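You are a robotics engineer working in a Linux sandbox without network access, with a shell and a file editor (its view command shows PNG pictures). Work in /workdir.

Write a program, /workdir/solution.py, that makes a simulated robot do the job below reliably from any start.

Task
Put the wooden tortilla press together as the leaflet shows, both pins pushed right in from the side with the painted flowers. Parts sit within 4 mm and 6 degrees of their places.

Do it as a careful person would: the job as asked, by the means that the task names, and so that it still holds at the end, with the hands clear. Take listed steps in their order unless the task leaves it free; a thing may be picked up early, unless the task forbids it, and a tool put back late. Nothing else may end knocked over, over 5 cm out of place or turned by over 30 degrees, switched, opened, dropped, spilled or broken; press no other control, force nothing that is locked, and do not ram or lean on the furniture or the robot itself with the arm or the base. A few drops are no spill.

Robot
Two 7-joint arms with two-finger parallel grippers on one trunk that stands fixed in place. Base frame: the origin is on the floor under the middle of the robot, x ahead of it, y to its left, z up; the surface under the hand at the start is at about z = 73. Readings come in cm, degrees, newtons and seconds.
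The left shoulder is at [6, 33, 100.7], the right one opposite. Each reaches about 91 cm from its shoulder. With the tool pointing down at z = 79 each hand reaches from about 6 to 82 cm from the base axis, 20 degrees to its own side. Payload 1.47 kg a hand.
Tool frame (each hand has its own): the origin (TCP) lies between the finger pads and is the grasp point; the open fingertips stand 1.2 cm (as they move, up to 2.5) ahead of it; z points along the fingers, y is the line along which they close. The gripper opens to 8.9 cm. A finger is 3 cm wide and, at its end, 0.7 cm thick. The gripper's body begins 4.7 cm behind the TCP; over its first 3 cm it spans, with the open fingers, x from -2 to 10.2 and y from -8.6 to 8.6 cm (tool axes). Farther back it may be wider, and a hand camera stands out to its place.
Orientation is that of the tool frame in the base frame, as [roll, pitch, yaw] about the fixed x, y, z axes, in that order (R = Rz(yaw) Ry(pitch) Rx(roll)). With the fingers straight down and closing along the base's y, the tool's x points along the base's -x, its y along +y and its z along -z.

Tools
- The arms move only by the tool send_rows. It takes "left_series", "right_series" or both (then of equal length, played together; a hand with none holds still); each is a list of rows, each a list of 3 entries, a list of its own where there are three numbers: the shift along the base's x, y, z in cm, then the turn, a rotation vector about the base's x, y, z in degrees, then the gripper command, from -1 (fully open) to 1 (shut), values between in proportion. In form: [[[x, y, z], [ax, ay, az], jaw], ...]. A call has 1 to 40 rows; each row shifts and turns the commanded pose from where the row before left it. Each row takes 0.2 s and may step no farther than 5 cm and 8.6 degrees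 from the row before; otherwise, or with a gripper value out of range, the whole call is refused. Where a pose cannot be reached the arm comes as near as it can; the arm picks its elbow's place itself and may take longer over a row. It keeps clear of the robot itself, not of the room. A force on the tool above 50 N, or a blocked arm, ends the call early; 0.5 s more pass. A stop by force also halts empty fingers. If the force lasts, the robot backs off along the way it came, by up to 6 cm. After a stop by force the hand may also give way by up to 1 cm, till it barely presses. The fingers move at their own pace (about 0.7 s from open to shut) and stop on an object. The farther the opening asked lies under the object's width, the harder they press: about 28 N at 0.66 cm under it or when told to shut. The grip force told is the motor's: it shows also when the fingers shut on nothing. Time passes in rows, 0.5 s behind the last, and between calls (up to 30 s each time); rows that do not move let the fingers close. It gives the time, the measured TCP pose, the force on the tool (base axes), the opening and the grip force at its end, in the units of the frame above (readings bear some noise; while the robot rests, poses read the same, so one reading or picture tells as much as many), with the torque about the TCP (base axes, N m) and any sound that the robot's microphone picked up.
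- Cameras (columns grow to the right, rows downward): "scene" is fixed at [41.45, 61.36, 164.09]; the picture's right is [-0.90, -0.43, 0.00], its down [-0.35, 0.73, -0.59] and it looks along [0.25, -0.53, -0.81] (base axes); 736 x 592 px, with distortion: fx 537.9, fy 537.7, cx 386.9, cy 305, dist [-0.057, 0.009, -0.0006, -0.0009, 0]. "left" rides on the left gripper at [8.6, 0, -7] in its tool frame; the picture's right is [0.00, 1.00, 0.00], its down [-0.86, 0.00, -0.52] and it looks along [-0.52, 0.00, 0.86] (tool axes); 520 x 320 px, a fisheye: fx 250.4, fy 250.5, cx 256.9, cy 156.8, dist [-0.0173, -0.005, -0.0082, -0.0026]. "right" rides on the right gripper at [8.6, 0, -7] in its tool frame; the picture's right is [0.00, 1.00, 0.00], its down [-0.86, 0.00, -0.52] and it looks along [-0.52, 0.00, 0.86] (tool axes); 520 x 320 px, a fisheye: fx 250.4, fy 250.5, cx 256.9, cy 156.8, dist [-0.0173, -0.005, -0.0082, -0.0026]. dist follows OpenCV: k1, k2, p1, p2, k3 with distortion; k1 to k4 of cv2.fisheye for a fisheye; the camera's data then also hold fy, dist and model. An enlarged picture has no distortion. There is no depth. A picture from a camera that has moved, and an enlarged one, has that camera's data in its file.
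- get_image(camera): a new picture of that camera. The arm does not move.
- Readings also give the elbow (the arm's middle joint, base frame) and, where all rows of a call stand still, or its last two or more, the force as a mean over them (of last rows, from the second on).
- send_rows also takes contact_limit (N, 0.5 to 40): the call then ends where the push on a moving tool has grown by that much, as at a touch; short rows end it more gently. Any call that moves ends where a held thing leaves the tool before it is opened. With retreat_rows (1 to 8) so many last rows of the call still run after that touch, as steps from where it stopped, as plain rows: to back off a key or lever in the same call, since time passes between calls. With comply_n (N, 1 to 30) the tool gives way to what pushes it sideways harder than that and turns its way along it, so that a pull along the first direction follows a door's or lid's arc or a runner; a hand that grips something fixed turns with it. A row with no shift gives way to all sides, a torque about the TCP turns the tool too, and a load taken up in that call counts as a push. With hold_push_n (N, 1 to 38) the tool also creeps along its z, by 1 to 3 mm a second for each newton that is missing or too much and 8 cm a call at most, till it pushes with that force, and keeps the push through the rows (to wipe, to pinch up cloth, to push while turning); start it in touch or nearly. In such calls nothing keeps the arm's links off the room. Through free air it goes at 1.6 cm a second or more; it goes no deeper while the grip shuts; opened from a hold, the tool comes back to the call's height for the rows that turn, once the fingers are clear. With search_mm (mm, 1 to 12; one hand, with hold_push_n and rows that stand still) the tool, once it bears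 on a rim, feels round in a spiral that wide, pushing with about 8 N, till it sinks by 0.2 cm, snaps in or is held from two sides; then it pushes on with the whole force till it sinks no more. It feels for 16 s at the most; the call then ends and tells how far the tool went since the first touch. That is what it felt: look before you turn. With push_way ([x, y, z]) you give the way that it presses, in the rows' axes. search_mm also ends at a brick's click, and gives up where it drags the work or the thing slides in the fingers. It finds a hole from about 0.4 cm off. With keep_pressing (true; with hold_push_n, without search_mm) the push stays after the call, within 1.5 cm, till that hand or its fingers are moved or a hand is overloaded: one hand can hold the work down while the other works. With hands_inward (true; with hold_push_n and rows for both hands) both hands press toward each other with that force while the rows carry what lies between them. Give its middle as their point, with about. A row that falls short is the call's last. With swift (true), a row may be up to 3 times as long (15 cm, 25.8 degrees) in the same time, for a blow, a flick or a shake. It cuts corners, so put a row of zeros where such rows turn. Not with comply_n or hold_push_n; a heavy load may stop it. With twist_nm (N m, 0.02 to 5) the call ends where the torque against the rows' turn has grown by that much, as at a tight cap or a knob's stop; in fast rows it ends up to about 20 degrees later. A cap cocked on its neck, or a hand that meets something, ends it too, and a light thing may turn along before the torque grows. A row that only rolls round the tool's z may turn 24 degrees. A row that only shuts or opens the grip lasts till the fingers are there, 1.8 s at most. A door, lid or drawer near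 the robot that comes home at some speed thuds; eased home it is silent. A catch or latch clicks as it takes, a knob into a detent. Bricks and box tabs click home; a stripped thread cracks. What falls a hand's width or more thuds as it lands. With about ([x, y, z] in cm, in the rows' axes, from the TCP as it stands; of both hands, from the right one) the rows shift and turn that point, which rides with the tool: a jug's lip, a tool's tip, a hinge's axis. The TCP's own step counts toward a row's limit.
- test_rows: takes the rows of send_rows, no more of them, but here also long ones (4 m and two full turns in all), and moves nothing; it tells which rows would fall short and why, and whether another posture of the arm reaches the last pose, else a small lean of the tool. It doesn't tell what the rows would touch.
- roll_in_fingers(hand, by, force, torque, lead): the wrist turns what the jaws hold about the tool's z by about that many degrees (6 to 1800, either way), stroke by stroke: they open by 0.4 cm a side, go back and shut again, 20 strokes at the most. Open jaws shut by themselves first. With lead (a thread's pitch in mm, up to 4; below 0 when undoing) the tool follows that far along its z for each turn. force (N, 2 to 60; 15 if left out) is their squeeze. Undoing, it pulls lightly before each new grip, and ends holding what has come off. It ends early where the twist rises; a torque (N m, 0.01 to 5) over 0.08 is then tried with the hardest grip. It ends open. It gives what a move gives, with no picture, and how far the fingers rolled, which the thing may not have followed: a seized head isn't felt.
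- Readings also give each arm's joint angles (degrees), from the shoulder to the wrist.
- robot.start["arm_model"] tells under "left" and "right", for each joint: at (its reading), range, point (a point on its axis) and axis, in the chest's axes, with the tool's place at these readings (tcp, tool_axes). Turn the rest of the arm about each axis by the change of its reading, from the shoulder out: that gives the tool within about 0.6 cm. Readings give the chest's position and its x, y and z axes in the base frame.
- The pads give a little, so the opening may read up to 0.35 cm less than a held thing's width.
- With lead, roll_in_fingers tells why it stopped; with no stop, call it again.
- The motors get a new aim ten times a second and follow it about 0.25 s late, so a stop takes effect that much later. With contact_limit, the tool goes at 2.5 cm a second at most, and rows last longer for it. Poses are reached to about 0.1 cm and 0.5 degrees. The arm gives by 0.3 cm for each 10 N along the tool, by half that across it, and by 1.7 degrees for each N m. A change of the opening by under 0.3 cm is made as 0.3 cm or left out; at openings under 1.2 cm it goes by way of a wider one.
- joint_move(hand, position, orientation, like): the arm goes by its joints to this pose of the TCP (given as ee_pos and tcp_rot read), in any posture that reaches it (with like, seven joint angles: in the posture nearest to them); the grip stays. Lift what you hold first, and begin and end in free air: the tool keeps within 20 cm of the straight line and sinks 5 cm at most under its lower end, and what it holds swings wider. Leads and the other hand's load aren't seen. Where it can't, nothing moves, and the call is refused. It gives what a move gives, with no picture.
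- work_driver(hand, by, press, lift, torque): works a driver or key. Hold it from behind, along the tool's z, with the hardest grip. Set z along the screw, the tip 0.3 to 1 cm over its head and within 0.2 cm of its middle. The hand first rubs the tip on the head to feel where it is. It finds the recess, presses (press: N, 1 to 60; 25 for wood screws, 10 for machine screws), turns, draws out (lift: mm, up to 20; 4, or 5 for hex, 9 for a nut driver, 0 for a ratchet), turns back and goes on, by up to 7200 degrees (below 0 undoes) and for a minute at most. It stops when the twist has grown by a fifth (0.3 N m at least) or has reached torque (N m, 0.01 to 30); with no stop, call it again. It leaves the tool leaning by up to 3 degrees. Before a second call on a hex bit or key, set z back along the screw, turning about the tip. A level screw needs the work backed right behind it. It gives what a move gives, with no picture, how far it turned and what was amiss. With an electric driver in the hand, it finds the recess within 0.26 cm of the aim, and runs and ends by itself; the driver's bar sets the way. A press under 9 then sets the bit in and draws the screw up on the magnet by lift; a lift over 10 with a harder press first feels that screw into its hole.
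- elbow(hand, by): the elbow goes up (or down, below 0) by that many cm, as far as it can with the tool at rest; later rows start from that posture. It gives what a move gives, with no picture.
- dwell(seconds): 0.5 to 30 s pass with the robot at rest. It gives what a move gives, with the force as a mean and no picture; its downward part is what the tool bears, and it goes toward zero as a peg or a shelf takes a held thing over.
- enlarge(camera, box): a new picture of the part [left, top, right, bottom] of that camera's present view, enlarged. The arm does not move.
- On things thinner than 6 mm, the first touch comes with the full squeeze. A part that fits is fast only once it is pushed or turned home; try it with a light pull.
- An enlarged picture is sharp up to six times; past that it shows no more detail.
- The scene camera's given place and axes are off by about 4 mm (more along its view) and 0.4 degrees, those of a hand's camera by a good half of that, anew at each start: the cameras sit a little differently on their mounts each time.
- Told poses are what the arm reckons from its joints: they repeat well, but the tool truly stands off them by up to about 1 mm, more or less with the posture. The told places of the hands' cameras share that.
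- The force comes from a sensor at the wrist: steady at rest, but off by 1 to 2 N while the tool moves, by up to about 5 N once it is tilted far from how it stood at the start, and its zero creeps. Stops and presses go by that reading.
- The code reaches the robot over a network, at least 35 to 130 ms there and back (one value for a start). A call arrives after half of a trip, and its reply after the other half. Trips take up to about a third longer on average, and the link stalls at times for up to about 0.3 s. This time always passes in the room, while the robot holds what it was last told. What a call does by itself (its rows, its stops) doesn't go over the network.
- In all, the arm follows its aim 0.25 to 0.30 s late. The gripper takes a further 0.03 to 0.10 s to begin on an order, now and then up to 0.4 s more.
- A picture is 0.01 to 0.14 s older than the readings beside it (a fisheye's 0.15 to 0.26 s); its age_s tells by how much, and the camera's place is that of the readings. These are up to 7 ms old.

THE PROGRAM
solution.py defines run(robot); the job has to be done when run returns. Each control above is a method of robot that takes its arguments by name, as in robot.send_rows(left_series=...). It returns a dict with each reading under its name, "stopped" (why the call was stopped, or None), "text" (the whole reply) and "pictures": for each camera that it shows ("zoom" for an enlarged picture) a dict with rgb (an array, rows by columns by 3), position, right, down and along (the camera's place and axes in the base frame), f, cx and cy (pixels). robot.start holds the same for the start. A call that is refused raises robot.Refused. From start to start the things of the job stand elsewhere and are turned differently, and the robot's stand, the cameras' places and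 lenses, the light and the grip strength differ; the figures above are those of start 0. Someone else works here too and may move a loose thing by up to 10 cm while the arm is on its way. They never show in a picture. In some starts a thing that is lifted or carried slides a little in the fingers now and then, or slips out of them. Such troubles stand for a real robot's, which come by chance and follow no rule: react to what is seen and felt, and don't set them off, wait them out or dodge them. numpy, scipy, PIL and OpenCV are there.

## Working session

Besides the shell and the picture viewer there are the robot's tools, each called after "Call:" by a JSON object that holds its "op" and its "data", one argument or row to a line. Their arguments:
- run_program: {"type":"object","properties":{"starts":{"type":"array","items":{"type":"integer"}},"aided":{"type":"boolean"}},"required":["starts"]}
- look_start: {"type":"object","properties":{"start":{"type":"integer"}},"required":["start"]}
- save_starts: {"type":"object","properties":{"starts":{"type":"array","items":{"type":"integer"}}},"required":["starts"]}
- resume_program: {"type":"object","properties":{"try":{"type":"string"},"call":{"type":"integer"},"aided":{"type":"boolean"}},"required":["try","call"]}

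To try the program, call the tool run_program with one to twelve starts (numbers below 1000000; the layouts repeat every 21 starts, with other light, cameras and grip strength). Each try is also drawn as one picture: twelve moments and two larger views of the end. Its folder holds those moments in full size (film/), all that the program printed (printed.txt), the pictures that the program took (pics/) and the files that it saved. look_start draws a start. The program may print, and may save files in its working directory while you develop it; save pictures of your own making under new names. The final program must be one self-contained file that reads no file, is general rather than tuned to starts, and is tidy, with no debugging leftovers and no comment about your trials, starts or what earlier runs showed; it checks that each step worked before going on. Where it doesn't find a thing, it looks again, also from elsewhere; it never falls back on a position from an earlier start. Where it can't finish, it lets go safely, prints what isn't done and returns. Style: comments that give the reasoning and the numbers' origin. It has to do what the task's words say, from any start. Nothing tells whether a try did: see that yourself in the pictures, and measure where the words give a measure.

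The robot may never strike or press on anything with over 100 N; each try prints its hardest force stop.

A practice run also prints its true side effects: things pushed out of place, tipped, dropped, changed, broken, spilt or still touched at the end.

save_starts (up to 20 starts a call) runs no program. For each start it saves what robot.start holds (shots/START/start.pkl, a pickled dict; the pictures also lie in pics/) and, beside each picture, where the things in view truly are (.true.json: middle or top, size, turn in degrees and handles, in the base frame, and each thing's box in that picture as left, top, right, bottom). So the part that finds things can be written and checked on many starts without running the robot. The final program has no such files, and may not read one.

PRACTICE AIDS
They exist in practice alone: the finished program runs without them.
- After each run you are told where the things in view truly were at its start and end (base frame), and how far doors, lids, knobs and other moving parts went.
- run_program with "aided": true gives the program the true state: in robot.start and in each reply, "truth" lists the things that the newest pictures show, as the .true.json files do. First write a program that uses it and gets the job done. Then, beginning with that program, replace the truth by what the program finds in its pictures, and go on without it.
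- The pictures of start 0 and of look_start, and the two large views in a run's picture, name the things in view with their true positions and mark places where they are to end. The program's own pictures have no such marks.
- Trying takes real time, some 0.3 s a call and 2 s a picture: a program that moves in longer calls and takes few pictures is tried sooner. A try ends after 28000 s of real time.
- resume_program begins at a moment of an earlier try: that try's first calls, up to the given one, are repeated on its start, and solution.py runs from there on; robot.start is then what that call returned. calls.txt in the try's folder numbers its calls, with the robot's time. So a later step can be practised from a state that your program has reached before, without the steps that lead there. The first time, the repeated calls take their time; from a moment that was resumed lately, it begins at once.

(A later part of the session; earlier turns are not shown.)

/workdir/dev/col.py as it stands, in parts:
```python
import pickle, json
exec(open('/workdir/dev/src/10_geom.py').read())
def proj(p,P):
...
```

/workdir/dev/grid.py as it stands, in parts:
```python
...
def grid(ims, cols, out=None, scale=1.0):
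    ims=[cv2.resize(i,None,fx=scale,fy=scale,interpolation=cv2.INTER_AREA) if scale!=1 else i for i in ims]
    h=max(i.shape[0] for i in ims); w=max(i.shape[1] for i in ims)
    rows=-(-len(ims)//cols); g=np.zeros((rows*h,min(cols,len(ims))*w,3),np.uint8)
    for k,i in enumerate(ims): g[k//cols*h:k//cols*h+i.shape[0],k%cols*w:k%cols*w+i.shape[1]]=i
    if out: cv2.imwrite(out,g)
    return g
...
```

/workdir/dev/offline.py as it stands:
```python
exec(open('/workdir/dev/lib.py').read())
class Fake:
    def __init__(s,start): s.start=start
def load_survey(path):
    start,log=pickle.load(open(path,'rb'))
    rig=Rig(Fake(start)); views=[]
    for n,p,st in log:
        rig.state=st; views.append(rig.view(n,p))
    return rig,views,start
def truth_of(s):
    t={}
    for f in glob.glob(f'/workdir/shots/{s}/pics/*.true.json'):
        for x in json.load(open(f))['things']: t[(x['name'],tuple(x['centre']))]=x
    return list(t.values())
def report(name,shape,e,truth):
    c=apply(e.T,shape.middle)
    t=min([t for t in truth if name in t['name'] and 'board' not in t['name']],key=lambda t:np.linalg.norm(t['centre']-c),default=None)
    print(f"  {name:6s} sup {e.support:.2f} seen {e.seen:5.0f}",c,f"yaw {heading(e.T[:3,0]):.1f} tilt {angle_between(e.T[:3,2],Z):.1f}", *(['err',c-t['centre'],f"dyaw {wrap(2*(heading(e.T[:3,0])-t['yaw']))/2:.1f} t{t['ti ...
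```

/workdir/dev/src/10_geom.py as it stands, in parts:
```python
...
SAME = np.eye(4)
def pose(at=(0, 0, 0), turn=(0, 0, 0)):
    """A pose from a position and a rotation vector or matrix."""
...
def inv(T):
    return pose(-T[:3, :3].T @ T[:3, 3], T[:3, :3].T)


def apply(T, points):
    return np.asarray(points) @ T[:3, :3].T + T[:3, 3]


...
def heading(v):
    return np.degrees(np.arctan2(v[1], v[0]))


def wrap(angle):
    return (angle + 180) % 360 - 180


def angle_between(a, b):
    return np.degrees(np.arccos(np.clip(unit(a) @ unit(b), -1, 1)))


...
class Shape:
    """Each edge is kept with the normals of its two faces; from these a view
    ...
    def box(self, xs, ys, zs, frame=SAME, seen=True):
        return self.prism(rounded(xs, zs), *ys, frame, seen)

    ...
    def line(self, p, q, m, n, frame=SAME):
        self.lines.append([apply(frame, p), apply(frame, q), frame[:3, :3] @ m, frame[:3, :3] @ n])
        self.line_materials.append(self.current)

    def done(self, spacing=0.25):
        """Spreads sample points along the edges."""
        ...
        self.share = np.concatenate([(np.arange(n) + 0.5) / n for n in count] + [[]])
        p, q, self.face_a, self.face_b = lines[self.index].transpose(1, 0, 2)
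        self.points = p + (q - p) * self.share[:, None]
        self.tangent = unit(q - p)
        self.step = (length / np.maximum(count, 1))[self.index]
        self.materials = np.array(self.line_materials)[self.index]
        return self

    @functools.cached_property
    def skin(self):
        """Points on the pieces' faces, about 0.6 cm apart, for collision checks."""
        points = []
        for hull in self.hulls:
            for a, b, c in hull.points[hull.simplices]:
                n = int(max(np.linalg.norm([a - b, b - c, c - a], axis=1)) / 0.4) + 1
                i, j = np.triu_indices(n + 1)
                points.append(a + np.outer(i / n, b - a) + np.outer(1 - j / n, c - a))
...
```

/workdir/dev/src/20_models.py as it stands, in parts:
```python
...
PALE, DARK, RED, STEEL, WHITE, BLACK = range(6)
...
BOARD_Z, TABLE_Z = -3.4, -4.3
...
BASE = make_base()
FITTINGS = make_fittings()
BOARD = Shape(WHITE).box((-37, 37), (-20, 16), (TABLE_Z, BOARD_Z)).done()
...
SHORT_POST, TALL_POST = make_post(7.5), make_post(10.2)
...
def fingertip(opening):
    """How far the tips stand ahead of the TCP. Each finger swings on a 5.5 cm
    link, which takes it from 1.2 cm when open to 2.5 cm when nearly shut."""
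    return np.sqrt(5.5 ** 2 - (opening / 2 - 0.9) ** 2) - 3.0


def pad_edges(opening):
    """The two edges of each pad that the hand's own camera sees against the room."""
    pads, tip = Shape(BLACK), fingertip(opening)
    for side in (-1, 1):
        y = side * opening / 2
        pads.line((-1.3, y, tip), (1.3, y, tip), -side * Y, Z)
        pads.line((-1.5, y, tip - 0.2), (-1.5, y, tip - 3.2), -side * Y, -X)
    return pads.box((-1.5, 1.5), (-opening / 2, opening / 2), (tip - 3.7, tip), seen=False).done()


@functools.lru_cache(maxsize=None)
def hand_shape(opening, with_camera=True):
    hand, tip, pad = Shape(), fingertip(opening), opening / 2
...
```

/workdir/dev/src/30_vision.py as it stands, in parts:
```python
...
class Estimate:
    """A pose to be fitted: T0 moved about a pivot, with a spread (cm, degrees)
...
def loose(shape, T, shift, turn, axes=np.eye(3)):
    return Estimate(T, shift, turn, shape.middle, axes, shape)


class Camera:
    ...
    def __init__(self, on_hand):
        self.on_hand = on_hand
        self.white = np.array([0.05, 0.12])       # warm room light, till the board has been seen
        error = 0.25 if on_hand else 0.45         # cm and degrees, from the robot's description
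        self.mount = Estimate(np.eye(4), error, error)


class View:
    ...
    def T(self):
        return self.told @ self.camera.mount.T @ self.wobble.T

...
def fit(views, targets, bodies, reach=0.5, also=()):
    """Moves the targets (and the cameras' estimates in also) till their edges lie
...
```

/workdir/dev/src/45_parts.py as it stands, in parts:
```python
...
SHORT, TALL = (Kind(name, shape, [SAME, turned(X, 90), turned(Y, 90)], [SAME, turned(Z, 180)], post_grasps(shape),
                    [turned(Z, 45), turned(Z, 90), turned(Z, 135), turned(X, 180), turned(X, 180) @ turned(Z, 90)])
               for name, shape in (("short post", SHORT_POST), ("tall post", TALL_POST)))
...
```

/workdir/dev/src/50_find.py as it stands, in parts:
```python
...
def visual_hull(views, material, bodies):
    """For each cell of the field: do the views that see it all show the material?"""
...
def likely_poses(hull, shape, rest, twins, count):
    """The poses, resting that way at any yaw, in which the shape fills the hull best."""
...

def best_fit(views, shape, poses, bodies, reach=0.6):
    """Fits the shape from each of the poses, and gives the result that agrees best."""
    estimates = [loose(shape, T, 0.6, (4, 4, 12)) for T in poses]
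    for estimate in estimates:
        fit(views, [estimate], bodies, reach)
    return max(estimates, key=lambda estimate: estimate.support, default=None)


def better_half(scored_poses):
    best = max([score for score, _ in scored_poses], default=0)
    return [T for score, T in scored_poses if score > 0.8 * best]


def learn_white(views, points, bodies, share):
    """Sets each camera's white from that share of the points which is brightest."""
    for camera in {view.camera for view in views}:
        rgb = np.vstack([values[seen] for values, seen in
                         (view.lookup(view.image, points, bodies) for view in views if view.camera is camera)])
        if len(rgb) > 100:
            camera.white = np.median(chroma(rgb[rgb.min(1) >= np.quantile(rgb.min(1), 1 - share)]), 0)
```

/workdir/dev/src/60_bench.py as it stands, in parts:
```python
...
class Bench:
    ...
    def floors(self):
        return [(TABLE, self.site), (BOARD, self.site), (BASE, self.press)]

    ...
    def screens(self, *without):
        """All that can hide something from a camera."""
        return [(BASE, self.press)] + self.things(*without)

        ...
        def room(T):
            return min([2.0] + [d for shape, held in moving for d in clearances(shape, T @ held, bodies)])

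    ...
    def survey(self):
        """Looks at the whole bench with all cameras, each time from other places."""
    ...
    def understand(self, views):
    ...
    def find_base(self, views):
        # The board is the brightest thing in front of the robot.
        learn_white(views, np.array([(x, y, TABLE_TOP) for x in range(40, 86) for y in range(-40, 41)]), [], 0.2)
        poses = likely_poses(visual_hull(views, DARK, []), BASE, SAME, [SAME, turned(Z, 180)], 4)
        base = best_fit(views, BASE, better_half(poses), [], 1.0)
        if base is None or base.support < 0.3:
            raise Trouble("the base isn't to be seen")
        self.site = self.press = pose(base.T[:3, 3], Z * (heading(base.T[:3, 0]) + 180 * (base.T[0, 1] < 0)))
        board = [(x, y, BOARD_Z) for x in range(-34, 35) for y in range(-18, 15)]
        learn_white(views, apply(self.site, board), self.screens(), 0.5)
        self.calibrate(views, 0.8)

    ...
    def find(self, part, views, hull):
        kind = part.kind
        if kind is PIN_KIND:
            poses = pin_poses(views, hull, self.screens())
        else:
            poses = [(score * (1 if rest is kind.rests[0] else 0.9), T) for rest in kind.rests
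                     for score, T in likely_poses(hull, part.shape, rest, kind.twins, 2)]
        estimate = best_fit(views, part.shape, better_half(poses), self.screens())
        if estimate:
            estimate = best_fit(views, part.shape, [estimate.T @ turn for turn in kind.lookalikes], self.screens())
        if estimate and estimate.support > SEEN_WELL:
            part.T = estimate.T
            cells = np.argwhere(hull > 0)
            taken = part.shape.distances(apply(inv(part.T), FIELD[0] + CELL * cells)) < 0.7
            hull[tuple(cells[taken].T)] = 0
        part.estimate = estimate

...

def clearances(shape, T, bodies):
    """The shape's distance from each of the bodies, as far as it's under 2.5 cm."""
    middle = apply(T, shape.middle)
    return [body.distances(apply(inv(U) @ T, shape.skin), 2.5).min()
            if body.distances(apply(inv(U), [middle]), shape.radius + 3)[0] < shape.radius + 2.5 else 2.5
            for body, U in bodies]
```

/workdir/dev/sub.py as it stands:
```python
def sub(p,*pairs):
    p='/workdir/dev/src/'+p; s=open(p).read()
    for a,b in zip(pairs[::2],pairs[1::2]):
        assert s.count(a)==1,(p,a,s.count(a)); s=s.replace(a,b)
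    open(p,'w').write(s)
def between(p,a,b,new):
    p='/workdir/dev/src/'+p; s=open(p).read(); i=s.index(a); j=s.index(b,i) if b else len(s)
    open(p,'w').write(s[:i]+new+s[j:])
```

Call:
{"op": "run_program", "data": {
  "starts": [0,1,2,3,5,6,7,9,10,11,12,13],
  "aided": true
}}

```text
start 0: the program ran to its end; ended at 62 s after 42 calls; force stops 0; side effects: none; picture: runs/007_start0/film.png
truly, at the start (base frame, cm): short post middle [69.8, -13.0, 77.6], turned 150.0 degrees; short post middle [85.7, -19.9, 77.6], turned 28.0 degrees; tall post middle [76.3, -27.8, 79.0], turned 68.0 degrees; tall post middle [80.2, -15.2, 79.0], turned -90.0 degrees; wooden press plate middle [76.7, 40.4, 76.3], turned 166.0 degrees; wooden press lever middle [48.0, 11.3, 75.0], turned -53.0 degrees; press pin middle [59.1, -15.3, 75.6], turned -90.0 degrees; press pin middle [59.1, -22.3, 75.6], turned -90.0 degrees
truly, at the end (base frame, cm): short post middle [69.8, -13.0, 77.6], turned 150.0 degrees; short post middle [85.7, -19.9, 77.6], turned 28.0 degrees; tall post middle [76.3, -27.8, 79.0], turned 68.0 degrees; tall post middle [80.2, -15.2, 79.0], turned -90.0 degrees; wooden press plate middle [76.7, 40.4, 76.3], turned 166.0 degrees; wooden press lever middle [48.0, 11.3, 75.0], turned -53.0 degrees; press pin middle [59.1, -15.3, 75.6], turned -90.0 degrees; press pin middle [59.1, -22.3, 75.6], turned -90.0 degrees; coconut bar middle [44.0, 74.1, 73.9], turned -175.0 degrees

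start 1: the program ran to its end; ended at 65 s after 42 calls; force stops 0; side effects: none; picture: runs/007_start1/film.png
truly, at the start (base frame, cm): short post middle [72.7, -15.2, 77.6], turned -90.0 degrees; short post middle [84.9, -27.3, 77.6], turned 64.0 degrees; tall post middle [76.6, -30.4, 79.0], turned -60.0 degrees; tall post middle [82.8, -6.4, 79.0], turned -89.0 degrees; wooden press plate middle [71.2, 32.6, 76.3], turned 161.0 degrees; wooden press lever middle [50.5, 14.5, 75.2], turned 72.0 degrees; press pin middle [59.1, -15.3, 75.6], turned -90.0 degrees; press pin middle [59.1, -22.3, 75.6], turned -90.0 degrees
truly, at the end (base frame, cm): short post middle [72.7, -15.2, 77.6], turned -90.0 degrees; short post middle [84.9, -27.3, 77.6], turned 64.0 degrees; tall post middle [76.6, -30.4, 79.0], turned -60.0 degrees; tall post middle [82.8, -6.4, 79.0], turned -89.0 degrees; wooden press plate middle [71.2, 32.6, 76.3], turned 161.0 degrees; wooden press lever middle [50.5, 14.5, 75.2], turned 72.0 degrees; press pin middle [59.1, -15.3, 75.6], turned -90.0 degrees; press pin middle [59.1, -22.3, 75.6], turned -90.0 degrees; coconut bar middle [44.0, 74.1, 73.9], turned -175.0 degrees

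start 2: the program ran to its end; ended at 61 s after 42 calls; force stops 0; side effects: none; picture: runs/007_start2/film.png
truly, at the start (base frame, cm): short post middle [71.3, -8.6, 77.6], turned 6.0 degrees; short post middle [66.5, -25.9, 77.6], turned -13.0 degrees; tall post middle [71.0, -22.1, 79.0], turned 12.0 degrees; tall post middle [79.0, -4.6, 79.0], turned -69.0 degrees; wooden press plate middle [67.0, 40.4, 76.3], turned 67.0 degrees; wooden press lever middle [38.5, 15.6, 74.3], turned -81.0 degrees; press pin middle [54.1, -10.3, 75.6], turned -90.0 degrees; press pin middle [54.1, -17.3, 75.6], turned -90.0 degrees; wooden press base middle [65.7, 9.8, 75.6], turned -90.0 degrees; press board middle [63.7, 9.8, 74.3], turned -90.0 degrees
truly, at the end (base frame, cm): short post middle [71.3, -8.6, 77.6], turned 6.0 degrees; short post middle [66.5, -25.9, 77.6], turned -13.0 degrees; tall post middle [71.0, -22.1, 79.0], turned 12.0 degrees; tall post middle [79.0, -4.6, 79.0], turned -69.0 degrees; wooden press plate middle [67.0, 40.4, 76.3], turned 67.0 degrees; wooden press lever middle [38.5, 15.6, 74.3], turned -81.0 degrees; press pin middle [54.1, -10.3, 75.6], turned -90.0 degrees; press pin middle [54.1, -17.3, 75.6], turned -90.0 degrees

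start 3: the program ran to its end; ended at 63 s after 42 calls; force stops 0; side effects: none; picture: runs/007_start3/film.png
truly, at the start (base frame, cm): short post middle [65.2, -18.0, 77.6], turned -172.0 degrees; short post middle [72.2, -35.3, 77.6], turned -37.0 degrees; tall post middle [65.7, -33.7, 79.0], turned -112.0 degrees; tall post middle [71.1, -19.7, 79.0], turned -14.0 degrees; wooden press plate middle [65.9, 26.3, 76.3], turned 0.0 degrees; wooden press lever middle [41.4, -1.9, 74.3], turned 99.0 degrees; press pin middle [54.1, -20.3, 75.6], turned -90.0 degrees; press pin middle [54.1, -27.3, 75.6], turned -90.0 degrees; wooden press base middle [65.7, -0.2, 75.6], turned -90.0 degrees; press board middle [63.7, -0.2, 74.3], turned -90.0 degrees
truly, at the end (base frame, cm): short post middle [65.2, -18.0, 77.6], turned -172.0 degrees; short post middle [72.2, -35.3, 77.6], turned -37.0 degrees; tall post middle [65.7, -33.7, 79.0], turned -112.0 degrees; tall post middle [71.1, -19.7, 79.0], turned -14.0 degrees; wooden press plate middle [65.9, 26.3, 76.3], turned 0.0 degrees; wooden press lever middle [41.4, -1.9, 74.3], turned 99.0 degrees; press pin middle [54.1, -20.3, 75.6], turned -90.0 degrees; press pin middle [54.1, -27.3, 75.6], turned -90.0 degrees; coconut bar middle [39.0, 69.1, 73.9], turned -175.0 degrees; pink gift box right inner wall middle [42.0, 76.8, 73.1], turned to 0.0 degrees (shut 90.0, open 0.0)
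truly, parts that move: pink gift box right inner wall turns from 90 (shut) to 0 (open) degrees: 0 at the start, 0 to 0 on the way, 0 at the end

start 5: the program ran to its end; ended at 61 s after 41 calls; force stops 0; side effects: none; picture: runs/007_start5/film.png
truly, at the start (base frame, cm): short post middle [67.7, -20.2, 77.6], turned -90.0 degrees; short post middle [70.1, -32.4, 77.6], turned -89.0 degrees; tall post middle [76.6, -32.6, 79.0], turned -130.0 degrees; tall post middle [77.8, -13.7, 79.0], turned -128.0 degrees; wooden press plate middle [65.9, 26.3, 76.3], turned 0.0 degrees; wooden press lever middle [42.8, 4.1, 75.0], turned 128.0 degrees; press pin middle [54.1, -20.3, 75.6], turned -90.0 degrees; press pin middle [54.1, -27.3, 75.6], turned -90.0 degrees; wooden press base middle [65.7, -0.2, 75.6], turned -90.0 degrees; press board middle [63.7, -0.2, 74.3], turned -90.0 degrees
truly, at the end (base frame, cm): short post middle [67.7, -20.2, 77.6], turned -90.0 degrees; short post middle [70.1, -32.4, 77.6], turned -89.0 degrees; tall post middle [76.6, -32.6, 79.0], turned -130.0 degrees; tall post middle [77.8, -13.7, 79.0], turned -128.0 degrees; wooden press plate middle [65.9, 26.3, 76.3], turned 0.0 degrees; wooden press lever middle [42.8, 4.1, 75.0], turned 128.0 degrees; press pin middle [54.1, -20.3, 75.6], turned -90.0 degrees; press pin middle [54.1, -27.3, 75.6], turned -90.0 degrees; coconut bar middle [39.0, 69.1, 73.9], turned -175.0 degrees; pink gift box right inner wall middle [42.0, 76.8, 73.1], turned to 0.0 degrees (shut 90.0, open 0.0)
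truly, parts that move: pink gift box right inner wall turns from 90 (shut) to 0 (open) degrees: 0 at the start, 0 to 0 on the way, 0 at the end

start 6: the program ran to its end; ended at 62 s after 41 calls; force stops 0; side effects: none; picture: runs/007_start6/film.png
truly, at the start (base frame, cm): short post middle [63.7, -18.7, 77.6], turned -69.0 degrees; short post middle [63.0, -36.3, 77.6], turned 100.0 degrees; tall post middle [69.6, -35.4, 79.0], turned -102.0 degrees; tall post middle [78.3, -13.5, 79.0], turned -119.0 degrees; wooden press plate middle [63.6, 31.3, 76.3], turned 140.0 degrees; wooden press lever middle [49.7, -0.9, 75.2], turned -107.0 degrees; press pin middle [54.1, -20.3, 75.6], turned -90.0 degrees; press pin middle [54.1, -27.3, 75.6], turned -90.0 degrees; wooden press base middle [65.7, -0.2, 75.6], turned -90.0 degrees; press board middle [63.7, -0.2, 74.3], turned -90.0 degrees
truly, at the end (base frame, cm): short post middle [63.7, -18.7, 77.6], turned -69.0 degrees; short post middle [63.0, -36.3, 77.6], turned 100.0 degrees; tall post middle [69.6, -35.4, 79.0], turned -102.0 degrees; tall post middle [78.3, -13.5, 79.0], turned -119.0 degrees; wooden press plate middle [63.6, 31.3, 76.3], turned 140.0 degrees; wooden press lever middle [49.7, -0.9, 75.2], turned -107.0 degrees; press pin middle [54.1, -20.3, 75.6], turned -90.0 degrees; press pin middle [54.1, -27.3, 75.6], turned -90.0 degrees; coconut bar middle [39.0, 69.1, 73.9], turned -175.0 degrees; pink gift box right inner wall middle [42.0, 76.8, 73.1], turned to 0.0 degrees (shut 90.0, open 0.0)
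truly, parts that move: pink gift box right inner wall turns from 90 (shut) to 0 (open) degrees: 0 at the start, 0 to 0 on the way, 0 at the end

start 7: the program ran to its end; ended at 60 s after 41 calls; force stops 0; side effects: none; picture: runs/007_start7/film.png
truly, at the start (base frame, cm): short post middle [67.7, -20.2, 77.6], turned -90.0 degrees; short post middle [62.7, -27.3, 77.6], turned -161.0 degrees; tall post middle [78.1, -28.9, 79.0], turned 0.0 degrees; tall post middle [78.3, -9.8, 79.0], turned -48.0 degrees; wooden press plate middle [64.3, 33.9, 76.3], turned -92.0 degrees; wooden press lever middle [31.5, -6.6, 74.3], turned -68.0 degrees; press pin middle [54.1, -20.3, 75.6], turned -90.0 degrees; press pin middle [54.1, -27.3, 75.6], turned -90.0 degrees; wooden press base middle [65.7, -0.2, 75.6], turned -90.0 degrees; press board middle [63.7, -0.2, 74.3], turned -90.0 degrees
truly, at the end (base frame, cm): short post middle [67.7, -20.2, 77.6], turned -90.0 degrees; short post middle [62.7, -27.3, 77.6], turned -161.0 degrees; tall post middle [78.1, -28.9, 79.0], turned 0.0 degrees; tall post middle [78.3, -9.8, 79.0], turned -48.0 degrees; wooden press plate middle [64.3, 33.9, 76.3], turned -92.0 degrees; wooden press lever middle [31.5, -6.6, 74.3], turned -68.0 degrees; press pin middle [54.1, -20.3, 75.6], turned -90.0 degrees; press pin middle [54.1, -27.3, 75.6], turned -90.0 degrees; coconut bar middle [39.0, 69.1, 73.9], turned -175.0 degrees; pink gift box right inner wall middle [42.0, 76.8, 73.1], turned to 0.0 degrees (shut 90.0, open 0.0)
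truly, parts that move: pink gift box right inner wall turns from 90 (shut) to 0 (open) degrees: 0 at the start, 0 to 0 on the way, 0 at the end

start 9: the program ran to its end; ended at 61 s after 40 calls; force stops 0; side effects: none; picture: runs/007_start9/film.png
truly, at the start (base frame, cm): short post middle [71.5, -25.0, 77.6], turned 88.0 degrees; short post middle [74.3, -38.8, 77.6], turned 149.0 degrees; tall post middle [80.4, -31.8, 79.0], turned 35.0 degrees; tall post middle [77.3, -21.7, 79.0], turned 79.0 degrees; wooden press plate middle [67.3, 26.5, 76.3], turned 41.0 degrees; wooden press lever middle [47.3, 10.1, 75.2], turned -78.0 degrees; press pin middle [54.1, -25.3, 75.6], turned -90.0 degrees; press pin middle [54.1, -32.3, 75.6], turned -90.0 degrees; wooden press base middle [65.7, -5.2, 75.6], turned -90.0 degrees
truly, at the end (base frame, cm): short post middle [71.5, -25.0, 77.6], turned 88.0 degrees; short post middle [74.3, -38.8, 77.6], turned 149.0 degrees; tall post middle [80.4, -31.8, 79.0], turned 35.0 degrees; tall post middle [77.3, -21.7, 79.0], turned 79.0 degrees; wooden press plate middle [67.3, 26.5, 76.3], turned 41.0 degrees; wooden press lever middle [47.3, 10.1, 75.2], turned -78.0 degrees; press pin middle [54.1, -25.3, 75.6], turned -90.0 degrees; press pin middle [54.1, -32.3, 75.6], turned -90.0 degrees; coconut bar middle [39.0, 64.1, 73.9], turned -175.0 degrees; pink gift box right inner wall middle [42.0, 71.8, 73.1], turned to 0.0 degrees (shut 90.0, open 0.0); milk fudge middle [53.0, 65.1, 73.9], turned 176.0 degrees; pink gift box right wall top middle [42.0, 74.6, 73.1], turned to 0.0 degrees (shut 90.0, open 0.0); pink gift box right front ear middle [34.2, 77.9, 73.1], turned to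 -0.0 degrees (shut 90.0, open 0.0)
truly, parts that move: pink gift box right inner wall turns from 90 (shut) to 0 (open) degrees: 0 at the start, 0 to 0 on the way, 0 at the end; pink gift box right wall top turns from 90 (shut) to 0 (open) degrees: 0 at the start, 0 to 0 on the way, 0 at the end; pink gift box right front ear turns from 90 (shut) to 0 (open) degrees: -0 at the start, -0 to -0 on the way, -0 at the end

start 10: the program ran to its end; ended at 61 s after 41 calls; force stops 0; side effects: none; picture: runs/007_start10/film.png
truly, at the start (base frame, cm): short post middle [64.4, -21.9, 77.6], turned 75.0 degrees; short post middle [71.3, -35.8, 77.6], turned 58.0 degrees; tall post middle [66.6, -33.8, 79.0], turned -152.0 degrees; tall post middle [71.5, -20.6, 79.0], turned -62.0 degrees; wooden press plate middle [71.8, 31.9, 76.3], turned 175.0 degrees; wooden press lever middle [34.1, -9.8, 74.3], turned 127.0 degrees; press pin middle [54.1, -20.3, 75.6], turned -90.0 degrees; press pin middle [54.1, -27.3, 75.6], turned -90.0 degrees; wooden press base middle [65.7, -0.2, 75.6], turned -90.0 degrees; press board middle [63.7, -0.2, 74.3], turned -90.0 degrees
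truly, at the end (base frame, cm): short post middle [64.4, -21.9, 77.6], turned 75.0 degrees; short post middle [71.3, -35.8, 77.6], turned 58.0 degrees; tall post middle [66.6, -33.8, 79.0], turned -152.0 degrees; tall post middle [71.5, -20.6, 79.0], turned -62.0 degrees; wooden press plate middle [71.8, 31.9, 76.3], turned 175.0 degrees; wooden press lever middle [34.1, -9.8, 74.3], turned 127.0 degrees; press pin middle [54.1, -20.3, 75.6], turned -90.0 degrees; press pin middle [54.1, -27.3, 75.6], turned -90.0 degrees; coconut bar middle [39.0, 69.1, 73.9], turned -175.0 degrees; pink gift box right inner wall middle [42.0, 76.8, 73.1], turned to 0.0 degrees (shut 90.0, open 0.0)
truly, parts that move: pink gift box right inner wall turns from 90 (shut) to 0 (open) degrees: 0 at the start, 0 to 0 on the way, 0 at the end

start 11: the program ran to its end; ended at 67 s after 43 calls; force stops 0; side effects: none; picture: runs/007_start11/film.png
truly, at the start (base frame, cm): short post middle [77.4, 3.7, 77.6], turned 15.0 degrees; short post middle [66.9, -34.1, 77.6], turned -165.0 degrees; tall post middle [75.6, -30.2, 79.0], turned -38.0 degrees; tall post middle [72.2, -22.5, 79.0], turned 148.0 degrees; wooden press plate middle [67.0, 28.1, 76.3], turned 76.0 degrees; wooden press lever middle [51.1, -2.6, 75.2], turned -90.0 degrees; press pin middle [54.1, -20.3, 75.6], turned -90.0 degrees; press pin middle [54.1, -27.3, 75.6], turned -90.0 degrees; wooden press base middle [65.7, -0.2, 75.6], turned -90.0 degrees; press board middle [63.7, -0.2, 74.3], turned -90.0 degrees
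truly, at the end (base frame, cm): short post middle [77.4, 3.7, 77.6], turned 15.0 degrees; short post middle [66.9, -34.1, 77.6], turned -165.0 degrees; tall post middle [75.6, -30.2, 79.0], turned -38.0 degrees; tall post middle [72.2, -22.5, 79.0], turned 148.0 degrees; wooden press plate middle [67.0, 28.1, 76.3], turned 76.0 degrees; wooden press lever middle [51.1, -2.6, 75.2], turned -90.0 degrees; press pin middle [54.1, -20.3, 75.6], turned -90.0 degrees; press pin middle [54.1, -27.3, 75.6], turned -90.0 degrees; coconut bar middle [39.0, 69.1, 73.9], turned -175.0 degrees; pink gift box right inner wall middle [42.0, 76.8, 73.1], turned to 0.0 degrees (shut 90.0, open 0.0)
truly, parts that move: pink gift box right inner wall turns from 90 (shut) to 0 (open) degrees: 0 at the start, 0 to 0 on the way, 0 at the end

start 12: the program ran to its end; ended at 61 s after 41 calls; force stops 0; side effects: none; picture: runs/007_start12/film.png
truly, at the start (base frame, cm): short post middle [70.6, -14.6, 77.6], turned -89.0 degrees; short post middle [80.1, -21.0, 77.6], turned 119.0 degrees; tall post middle [74.3, -27.0, 79.0], turned -139.0 degrees; tall post middle [79.2, -8.1, 79.0], turned 55.0 degrees; wooden press plate middle [71.7, 36.0, 76.3], turned 91.0 degrees; wooden press lever middle [47.2, 12.1, 75.2], turned -110.0 degrees; press pin middle [54.1, -15.3, 75.6], turned -90.0 degrees; press pin middle [54.1, -22.3, 75.6], turned -90.0 degrees; wooden press base middle [65.7, 4.8, 75.6], turned -90.0 degrees; press board middle [63.7, 4.8, 74.3], turned -90.0 degrees
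truly, at the end (base frame, cm): short post middle [70.6, -14.6, 77.6], turned -89.0 degrees; short post middle [80.1, -21.0, 77.6], turned 119.0 degrees; tall post middle [74.3, -27.0, 79.0], turned -139.0 degrees; tall post middle [79.2, -8.1, 79.0], turned 55.0 degrees; wooden press plate middle [71.7, 36.0, 76.3], turned 91.0 degrees; wooden press lever middle [47.2, 12.1, 75.2], turned -110.0 degrees; press pin middle [54.1, -15.3, 75.6], turned -90.0 degrees; press pin middle [54.1, -22.3, 75.6], turned -90.0 degrees; coconut bar middle [39.0, 74.1, 73.9], turned -175.0 degrees

start 13: the program ran to its end; ended at 60 s after 40 calls; force stops 0; side effects: none; picture: runs/007_start13/film.png
truly, at the start (base frame, cm): short post middle [67.7, -25.2, 77.6], turned -90.0 degrees; short post middle [63.2, -41.8, 77.6], turned -12.0 degrees; tall post middle [69.0, -40.5, 79.0], turned 8.0 degrees; tall post middle [78.2, -15.2, 79.0], turned 169.0 degrees; wooden press plate middle [66.6, 30.3, 76.3], turned -57.0 degrees; wooden press lever middle [42.3, -4.0, 74.8], turned 65.0 degrees; press pin middle [54.1, -25.3, 75.6], turned -90.0 degrees; press pin middle [54.1, -32.3, 75.6], turned -90.0 degrees; wooden press base middle [65.7, -5.2, 75.6], turned -90.0 degrees; press board middle [63.7, -5.2, 74.3], turned -90.0 degrees
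truly, at the end (base frame, cm): short post middle [67.7, -25.2, 77.6], turned -90.0 degrees; short post middle [63.2, -41.8, 77.6], turned -12.0 degrees; tall post middle [69.0, -40.5, 79.0], turned 8.0 degrees; tall post middle [78.2, -15.2, 79.0], turned 169.0 degrees; wooden press plate middle [66.6, 30.3, 76.3], turned -57.0 degrees; wooden press lever middle [42.3, -4.0, 74.8], turned 65.0 degrees; press pin middle [54.1, -25.3, 75.6], turned -90.0 degrees; press pin middle [54.1, -32.3, 75.6], turned -90.0 degrees; coconut bar middle [39.0, 64.1, 73.9], turned -175.0 degrees; pink gift box right inner wall middle [42.0, 71.8, 73.1], turned to 0.0 degrees (shut 90.0, open 0.0); milk fudge middle [53.0, 65.1, 73.9], turned 176.0 degrees; pink gift box right wall top middle [42.0, 74.6, 73.1], turned to 0.0 degrees (shut 90.0, open 0.0); pink gift box right front ear middle [34.2, 77.9, 73.1], turned to -0.0 degrees (shut 90.0, open 0.0)
truly, parts that move: pink gift box right inner wall turns from 90 (shut) to 0 (open) degrees: 0 at the start, 0 to 0 on the way, 0 at the end; pink gift box right wall top turns from 90 (shut) to 0 (open) degrees: 0 at the start, 0 to 0 on the way, 0 at the end; pink gift box right front ear turns from 90 (shut) to 0 (open) degrees: -0 at the start, -0 to -0 on the way, -0 at the end
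```

```bash
cd /workdir/dev && export OMP_NUM_THREADS=1 OPENBLAS_NUM_THREADS=1 && cat > t5.py <<'E'
exec(open('/workdir/dev/offline.py').read())
res=[];M=[]
for d in sorted(glob.glob('../runs/007_start*'))+sorted(glob.glob('../runs/006_start*')):
    s=int(d.split('start')[1])
    rig,V,start=load_survey(d+'/survey.pkl'); truth=truth_of(s%21)
    pin=max([t['centre'] for t in truth if 'pin' in t['name']],key=lambda c:c[1])
    P=pose((pin[0]+11.6,pin[1]+20.1,77.3),-Z*90)
    learn_white(V,apply(P,[(x,y,BOARD_Z) for x in range(-34,35) for y in range(-18,15)]),[(BASE,P)],.5)
    pads=[v.pads for v in V]
    for v in V: v.pads=None
    b=loose(BASE,P,(.05,.05,.01),.05); bo=loose(BOARD,P,(.3,.3,.02),.05)
    fit(V,[b,bo],[],.8,[c.mount for c in rig.cameras.values()])
    for k in (0,5):
        o=[]
        for v,p in zip(V[k:k+5],pads[k:k+5]):
            e=loose(p.shape,p.T,.4,.01,p.T[:3,:3]); v.pads=e; fit([v],[e],[],.3); o.append(e.x[:3])
        res.append(np.median(o,0)); M.append(V[k].camera.mount.x); print(s,res[-1],np.std(o,0),V[k].camera.mount.x,inv(P)[:3]@b.T[:,3])
print(np.mean(res,0),np.std(res,0),np.mean(M,0),np.std(M,0))
E
python3 t5.py | tail -14; head -3 ../runs/007_start0/moves.txt; tail -7 ../runs/007_start11/moves.txt
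```

```text
6 [ 0.04 -0.   -0.2 ] [0.05 0.03 0.02] [ 0.11  0.37 -0.16 -0.04 -0.27 -0.06] [ 0.09 -0.03  0.02]
7 [ 0.14  0.09 -0.24] [0.04 0.07 0.02] [ 0.24 -0.21 -0.24  0.01 -0.33  0.23] [0.03 0.01 0.  ]
7 [ 0.12 -0.01 -0.24] [0.04 0.07 0.01] [-0.15 -0.13 -0.5  -0.16 -0.06 -0.1 ] [0.03 0.01 0.  ]
9 [ 0.15  0.02 -0.22] [0.05 0.06 0.02] [-0.15 -0.06  0.22 -0.09  0.17 -0.23] [ 0.12 -0.02  0.01]
9 [ 0.17 -0.02 -0.35] [0.05 0.05 0.02] [ 0.02  0.05 -0.76 -0.3   0.13 -0.17] [ 0.12 -0.02  0.01]
0 [ 0.12  0.02 -0.37] [0.12 0.09 0.01] [-0.13  0.4  -0.52  0.04  0.34 -0.14] [-0.03 -0.04  0.  ]
0 [ 0.12 -0.03 -0.28] [0.1  0.08 0.03] [ 0.15 -0.04  0.51 -0.11  0.44 -0.08] [-0.03 -0.04  0.  ]
17 [ 0.1  -0.02 -0.25] [0.06 0.11 0.01] [-0.12  0.06 -0.52 -0.08  0.02 -0.17] [0.08 0.07 0.01]
17 [ 0.17  0.08 -0.33] [0.06 0.07 0.01] [ 0.06 -0.16 -0.54  0.08 -0.07  0.15] [0.08 0.07 0.01]
4 [ 0.03  0.07 -0.16] [0.08 0.06 0.01] [ 0.07 -0.21 -0.18 -0.13 -0.15  0.41] [0.03 0.05 0.  ]
4 [ 0.11  0.03 -0.32] [0.03 0.07 0.01] [-0.08  0.32 -0.13  0.01 -0.17  0.14] [0.03 0.05 0.  ]
8 [ 0.1 -0.1 -0.4] [0.09 0.03 0.03] [-0.39  0.21 -0.25 -0.07  0.11 -0.45] [-0.08  0.03  0.01]
8 [ 0.1   0.13 -0.23] [0.05 0.08 0.03] [ 0.19  0.07  0.06 -0.28  0.12 -0.07] [-0.08  0.03  0.01]
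[ 0.1   0.03 -0.26] [0.06 0.06 0.06] [ 0.01  0.05 -0.1  -0.05  0.06 -0.05] [0.16 0.17 0.34 0.11 0.21 0.24]
right [ -12.5  -47.9  -14.5  143.7  -10.7   83.2 -111.2] [  32.64   81.83 -123.7 ] 5.8
left [  43.   -31.   -19.6  138.4  -10.3   71.4 -135.7] [  30.03   70.39 -145.45] 9.4
left [  44.5    5.9  -22.9  110.     2.4   64.6 -139.3] [  17.79   64.57 -137.54] 12.0
left [ -24.4  -46.1   -6.5  143.9   -4.6   82.1 -118.3] [  32.65   81.81 -123.73] 38.5
right [  24.1  -28.9   -3.6  138.4   -2.1   70.6 -143.4] [  30.02   70.35 -145.44] 42.2
right [  24.8    5.3   -2.6  110.1    0.7   64.5 -138.3] [  17.77   64.56 -137.54] 44.7
right [   6.2   25.8  -10.7   80.9    4.9   73.8 -159.6] [   8.02   73.69 -156.89] 47.8
right [ 30.2  33.4 -14.2  71.4   7.8  76.3 -78.8] [  5.66  75.92 -74.54] 51.2
right [  6.7  28.4 -20.9  78.3  10.3  75.2  60.5] [ 7.43 74.43 66.49] 59.0
right [ -15.6  -46.9  -12.5  143.6   -8.9   82.9 -113.3] [  32.65   81.82 -123.63] 66.8
```

```bash
cd /workdir/dev && export OMP_NUM_THREADS=1 OPENBLAS_NUM_THREADS=1 && python3 - <<'E'
from sub import *
between('20_models.py','def pad_edges','@functools','''def pad_edges(opening):
    """The two edges of each pad that the hand's own camera sees against the room.
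    The pad lies 1 mm inside the finger's sides and 2.6 mm inside its tip."""
    pads, end = Shape(BLACK), fingertip(opening) - 0.26
    for side in (-1, 1):
        y = side * opening / 2
        pads.line((-1.2, y, end), (1.3, y, end), -side * Y, Z)
        pads.line((-1.4, y, end - 0.2), (-1.4, y, end - 3), -side * Y, -X)
    return pads.box((-1.4, 1.4), (-opening / 2, opening / 2), (end - 3.4, end), seen=False).done()


''')
sub('30_vision.py','''        error = 0.25 if on_hand else 0.45         # cm and degrees, from the robot's description
        self.mount = Estimate(np.eye(4), error, error)''','''        error = 0.22 if on_hand else 0.4          # cm and degrees, from the robot's description
        self.mount = Estimate(SAME, (error, error, 1.6 * error), error)''')
between('50_find.py','def best_fit','def better_half','''def best_fit(views, shape, poses, bodies, floors=(), reach=0.6):
    """Fits the shape from each of the poses, and gives the result that agrees best
    without running into anything."""
    estimates = [loose(shape, T, 0.6, (4, 4, 12)) for T in poses]
    for estimate in estimates:
        fit(views, [estimate], bodies, reach)
    solids = [body for body in [*bodies, *floors] if body[0] is not FITTINGS]
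    return max((estimate for estimate in estimates if min([0] + clearances(shape, estimate.T, solids)) > -0.6),
               key=lambda estimate: estimate.support, default=None)


''')
s=open('src/60_bench.py').read(); i=s.index('\n\ndef clearances'); c=s[i:]; open('src/60_bench.py','w').write(s[:i])
open('src/10_geom.py','a').write(c)
sub('60_bench.py','better_half(poses), [], 1.0)','better_half(poses), [], reach=1.0)','kind.twins, 2)]','kind.twins, 3)]',
'better_half(poses), self.screens())','better_half(poses), self.screens(), self.floors())',
'''            estimate = best_fit(views, part.shape, [estimate.T @ turn for turn in kind.lookalikes], self.screens())''',
'''            poses = [estimate.T @ turn for turn in kind.lookalikes]
            estimate = best_fit(views, part.shape, poses, self.screens(), self.floors())''')
sub('50_find.py','score > 0.8 * best','score > 0.7 * best')
E
cat > t3.py <<'E'
exec(open('/workdir/dev/offline.py').read())
for d in sys.argv[1:]:
    s=int(d.split('start')[1])
    rig,V,start=load_survey(d+'/survey.pkl'); truth=truth_of(s%21)
    t0=time.time(); b=Bench(rig); b.understand(V); o=f'{s} {time.time()-t0:.0f}s base {b.site[:3,3]} {heading(b.site[:3,0]):.1f}:'
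    for p in b.parts:
        n=p.kind.name.split()[0]
        if p.T is None: o+=f' LOST {n} {p.estimate and p.estimate.support}'; continue
        c=apply(p.T,p.shape.middle); t=min([t for t in truth if n in t['name']],key=lambda t:np.linalg.norm(t['centre']-c))
        k=2 if 'post' in p.kind.name else 1
        o+=f" {n[:2]} {p.estimate.support:.2f} {np.linalg.norm(c-t['centre'])*10:.1f}mm {wrap(k*(heading(p.T[:3,0])-t['yaw']))/k:.0f}/{angle_between(p.T[:3,2],Z):.0f};"
    print(o)
    pickle.dump((b.site,[p.T for p in b.parts]),open(f'/workdir/dev/tmp/found{s}.pkl','wb'))
E
(python3 t3.py ../runs/007_start{0,1,2,3,5,6} ../runs/006_start{4,8} > tmp/a.txt 2>&1 & python3 t3.py ../runs/007_start{7,9,10,11,12,13} ../runs/006_start17 > tmp/b.txt 2>&1; wait); cat tmp/a.txt tmp/b.txt
```

```text
0 19s base [70.6   4.8  77.29] -89.8: sh 0.87 0.2mm -0/0; sh 0.91 0.4mm -1/1; pl 0.82 2.2mm 0/1; pi 0.92 0.6mm 0/0; ta 0.95 0.9mm 1/0; ta 0.83 0.6mm -0/0; le 0.91 2.4mm 0/5; pi 0.91 0.8mm 0/0;
1 16s base [70.73  4.76 77.41] -90.2: sh 0.84 2.0mm 1/1; sh 0.87 2.0mm -1/1; pl 0.82 1.1mm 0/1; pi 0.92 1.8mm 0/1; ta 0.93 1.9mm -1/0; LOST tall 0.37805572945711347 le 0.77 1.6mm 0/2; pi 0.88 1.6mm 0/0;
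2 17s base [65.78  9.79 77.3 ] -90.0: sh 0.89 1.2mm 0/0; sh 0.82 1.2mm -1/0; pl 0.77 1.9mm -0/0; pi 0.93 1.7mm 0/1; ta 0.87 1.0mm -0/0; LOST tall 0.3700675043577536 le 0.83 1.0mm 0/1; pi 0.83 1.5mm 0/1;
3 16s base [65.69 -0.21 77.28] -90.0: sh 0.96 0.8mm 0/0; sh 0.85 0.4mm -0/0; pl 0.79 1.0mm 0/0; pi 0.92 0.9mm 0/0; ta 0.86 0.9mm 0/1; ta 0.76 0.2mm 0/0; le 0.82 0.8mm -0/1; pi 0.97 1.1mm 0/1;
5 15s base [65.67 -0.19 77.39] -89.9: sh 0.89 0.7mm 1/0; sh 0.82 0.9mm 1/1; pl 0.80 2.0mm 0/0; pi 0.94 1.3mm 0/0; ta 0.92 0.9mm 0/0; LOST tall 0.3545643155783527 le 0.88 1.4mm 0/2; pi 0.96 1.5mm -0/1;
6 15s base [65.67 -0.29 77.41] -90.0: sh 0.90 1.9mm 0/0; sh 0.89 2.4mm 0/0; pl 0.88 1.7mm -0/1; pi 0.96 2.3mm 0/1; ta 0.93 1.8mm -0/0; LOST tall 0.38751152594128857 le 0.88 1.4mm -0/1; pi 0.96 3.5mm 1/2;
4 17s base [65.74 -5.24 77.3 ] -90.3: sh 0.86 1.2mm -0/0; sh 0.84 1.2mm 0/1; pl 0.80 1.7mm 0/0; pi 0.90 0.4mm 0/0; ta 0.83 1.2mm 1/0; ta 0.88 1.7mm -1/0; le 0.86 0.4mm -0/1; pi 0.93 0.8mm 0/1;
8 21s base [65.69 -0.14 77.23] -89.7: sh 0.88 1.5mm 2/0; sh 0.81 3.5mm 0/88; pl 0.79 2.0mm 0/0; pi 0.95 2.4mm 1/1; ta 0.87 2.3mm -2/0; ta 0.85 1.6mm 1/0; le 0.82 0.7mm 0/0; pi 0.94 2.7mm 1/2;
7 17s base [65.72 -0.23 77.34] -90.2: sh 0.79 1.4mm -0/1; sh 0.90 1.5mm 0/0; pl 0.77 1.5mm 0/0; pi 0.92 1.6mm 1/1; ta 0.84 1.4mm -2/0; LOST tall 0.3300470266661738 le 0.83 1.9mm -0/2; pi 0.88 0.4mm 0/1;
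9 14s base [65.68 -5.33 77.29] -89.8: sh 0.94 2.2mm 0/0; sh 0.87 1.4mm 1/0; pl 0.78 2.0mm -0/0; pi 0.96 1.6mm 1/2; ta 0.87 2.3mm 1/0; ta 0.89 1.0mm 1/0; le 0.90 1.6mm 1/1; pi 0.98 1.8mm 0/1;
10 17s base [65.67 -0.23 77.34] -90.3: sh 0.89 2.3mm 0/0; sh 0.86 1.6mm 1/0; pl 0.82 1.0mm 0/0; pi 0.96 1.1mm 0/1; ta 0.88 1.7mm 0/0; ta 0.90 1.9mm 0/0; le 0.88 1.7mm 0/2; pi 0.95 1.8mm 0/1;
11 18s base [65.7  -0.08 77.36] -89.7: sh 0.92 1.6mm 1/1; sh 0.87 2.2mm -1/1; pl 0.75 1.9mm -0/0; pi 0.83 1.9mm 1/0; ta 0.90 1.8mm 1/0; ta 0.93 2.1mm 1/0; le 0.82 0.8mm 0/0; pi 0.95 1.9mm 0/1;
12 17s base [65.73  4.72 77.36] -90.1: sh 0.84 1.2mm 0/0; sh 0.83 1.4mm 0/0; pl 0.80 1.6mm -0/0; pi 0.88 1.9mm 1/1; ta 0.86 0.6mm -0/0; ta 0.55 371.8mm 50/90; le 0.89 1.1mm 0/1; pi 0.89 1.7mm 0/0;
13 15s base [65.73 -5.24 77.34] -89.8: sh 0.84 1.0mm 1/0; sh 0.78 1.6mm 1/0; pl 0.84 1.1mm -0/0; pi 0.90 2.0mm 1/1; ta 0.76 1.9mm 1/0; LOST tall 0.4372646132485382 le 0.89 1.3mm 0/7; pi 0.85 2.2mm 0/1;
17 16s base [65.75 -0.29 77.25] -90.1: sh 0.92 1.0mm -0/0; sh 0.87 1.3mm 0/0; pl 0.84 1.7mm 0/1; pi 0.94 1.0mm 0/1; ta 0.94 0.9mm 1/0; ta 0.90 0.7mm -1/1; le 0.87 1.0mm 0/16; pi 0.93 1.3mm 1/2;
```

```bash
cd /workdir/dev && export OMP_NUM_THREADS=1 OPENBLAS_NUM_THREADS=1 && cat > t6.py <<'E'
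exec(open('/workdir/dev/offline.py').read())
ims=[]
for s in (5,1,12):
    rig,V,start=load_survey(f'../runs/007_start{s}/survey.pkl'); truth=truth_of(s%21)
    b=Bench(rig); b.find_base(V); site,Ts=pickle.load(open(f'tmp/found{s}.pkl','rb'))
    b.parts[2].T=Ts[2]; b.parts[6].T=Ts[6]
    h=visual_hull(V,PALE,b.screens())
    ims.append(cv2.resize(np.dstack([(h.sum(2)*15).clip(0,255).astype(np.uint8)]*3),None,fx=3,fy=3,interpolation=0))
    ims.append(cv2.resize(np.dstack([(h[60:].max(0).T[::-1]*255).astype(np.uint8)]*3),None,fx=3,fy=3,interpolation=0))
    print(s,[t['centre'] for t in truth if 'tall' in t['name']])
    for r in TALL.rests:
        print([(round(float(sc),2),apply(T,TALL_POST.middle)) for sc,T in likely_poses(h,TALL_POST,r,TALL.twins,4)])
grid(ims[::2]+ims[1::2],3,'g.png',.9)
E
python3 t6.py
```

```text
5 [[76.6, -32.6, 79.0], [77.8, -13.7, 79.0]]
[(0.9, array([ 67.67, -20.2 ,  77.58])), (0.89, array([ 69.98, -32.11,  77.58])), (0.88, array([ 76.51, -32.59,  78.78])), (0.88, array([ 67.51, -19.99,  77.58]))]
[(0.69, array([98.79, 54.68, 76.79])), (0.67, array([ 80.02, -14.8 ,  79.19])), (0.67, array([ 79.98, -14.6 ,  79.19])), (0.66, array([98.4 , 62.42, 74.39]))]
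[(0.77, array([99.09, 54.52, 77.09])), (0.74, array([97.62, 62.11, 74.69])), (0.71, array([99.09, 56.32, 77.09])), (0.71, array([98.71, 54.08, 77.09]))]
1 [[76.6, -30.4, 79.0], [82.8, -6.4, 79.0]]
[(0.96, array([ 76.67, -30.4 ,  79.38])), (0.9, array([ 72.98, -15.31,  76.98])), (0.9, array([ 76.67, -30.4 ,  77.58])), (0.9, array([ 76.32, -30.51,  79.38]))]
[(0.76, array([51.  , 15.57, 77.39])), (0.75, array([50.8 , 15.03, 77.39])), (0.74, array([50.4 , 13.77, 77.39])), (0.73, array([50.2 , 13.23, 77.39]))]
[(0.71, array([50.15, 13.4 , 77.69])), (0.71, array([50.45, 14.2 , 77.69])), (0.68, array([50.75, 15.2 , 77.69])), (0.67, array([ 53.52, -71.29,  79.49]))]
12 [[74.3, -27.0, 79.0], [79.2, -8.1, 79.0]]
[(0.93, array([ 74.41, -27.11,  78.78])), (0.93, array([ 74.4 , -27.33,  78.78])), (0.92, array([ 74.39, -26.87,  78.78])), (0.92, array([ 74.18, -27.31,  78.78]))]
[(0.76, array([46.  ,  8.43, 77.39])), (0.76, array([46.6 , 10.23, 77.39])), (0.76, array([45.6 ,  7.17, 77.39])), (0.75, array([46.8 , 10.77, 77.39]))]
[(0.82, array([ 65.52, -60.49,  87.29])), (0.81, array([ 60.72, -60.49,  87.29])), (0.8, array([ 57.12, -60.49,  87.29])), (0.8, array([ 63.12, -60.49,  87.29]))]
```

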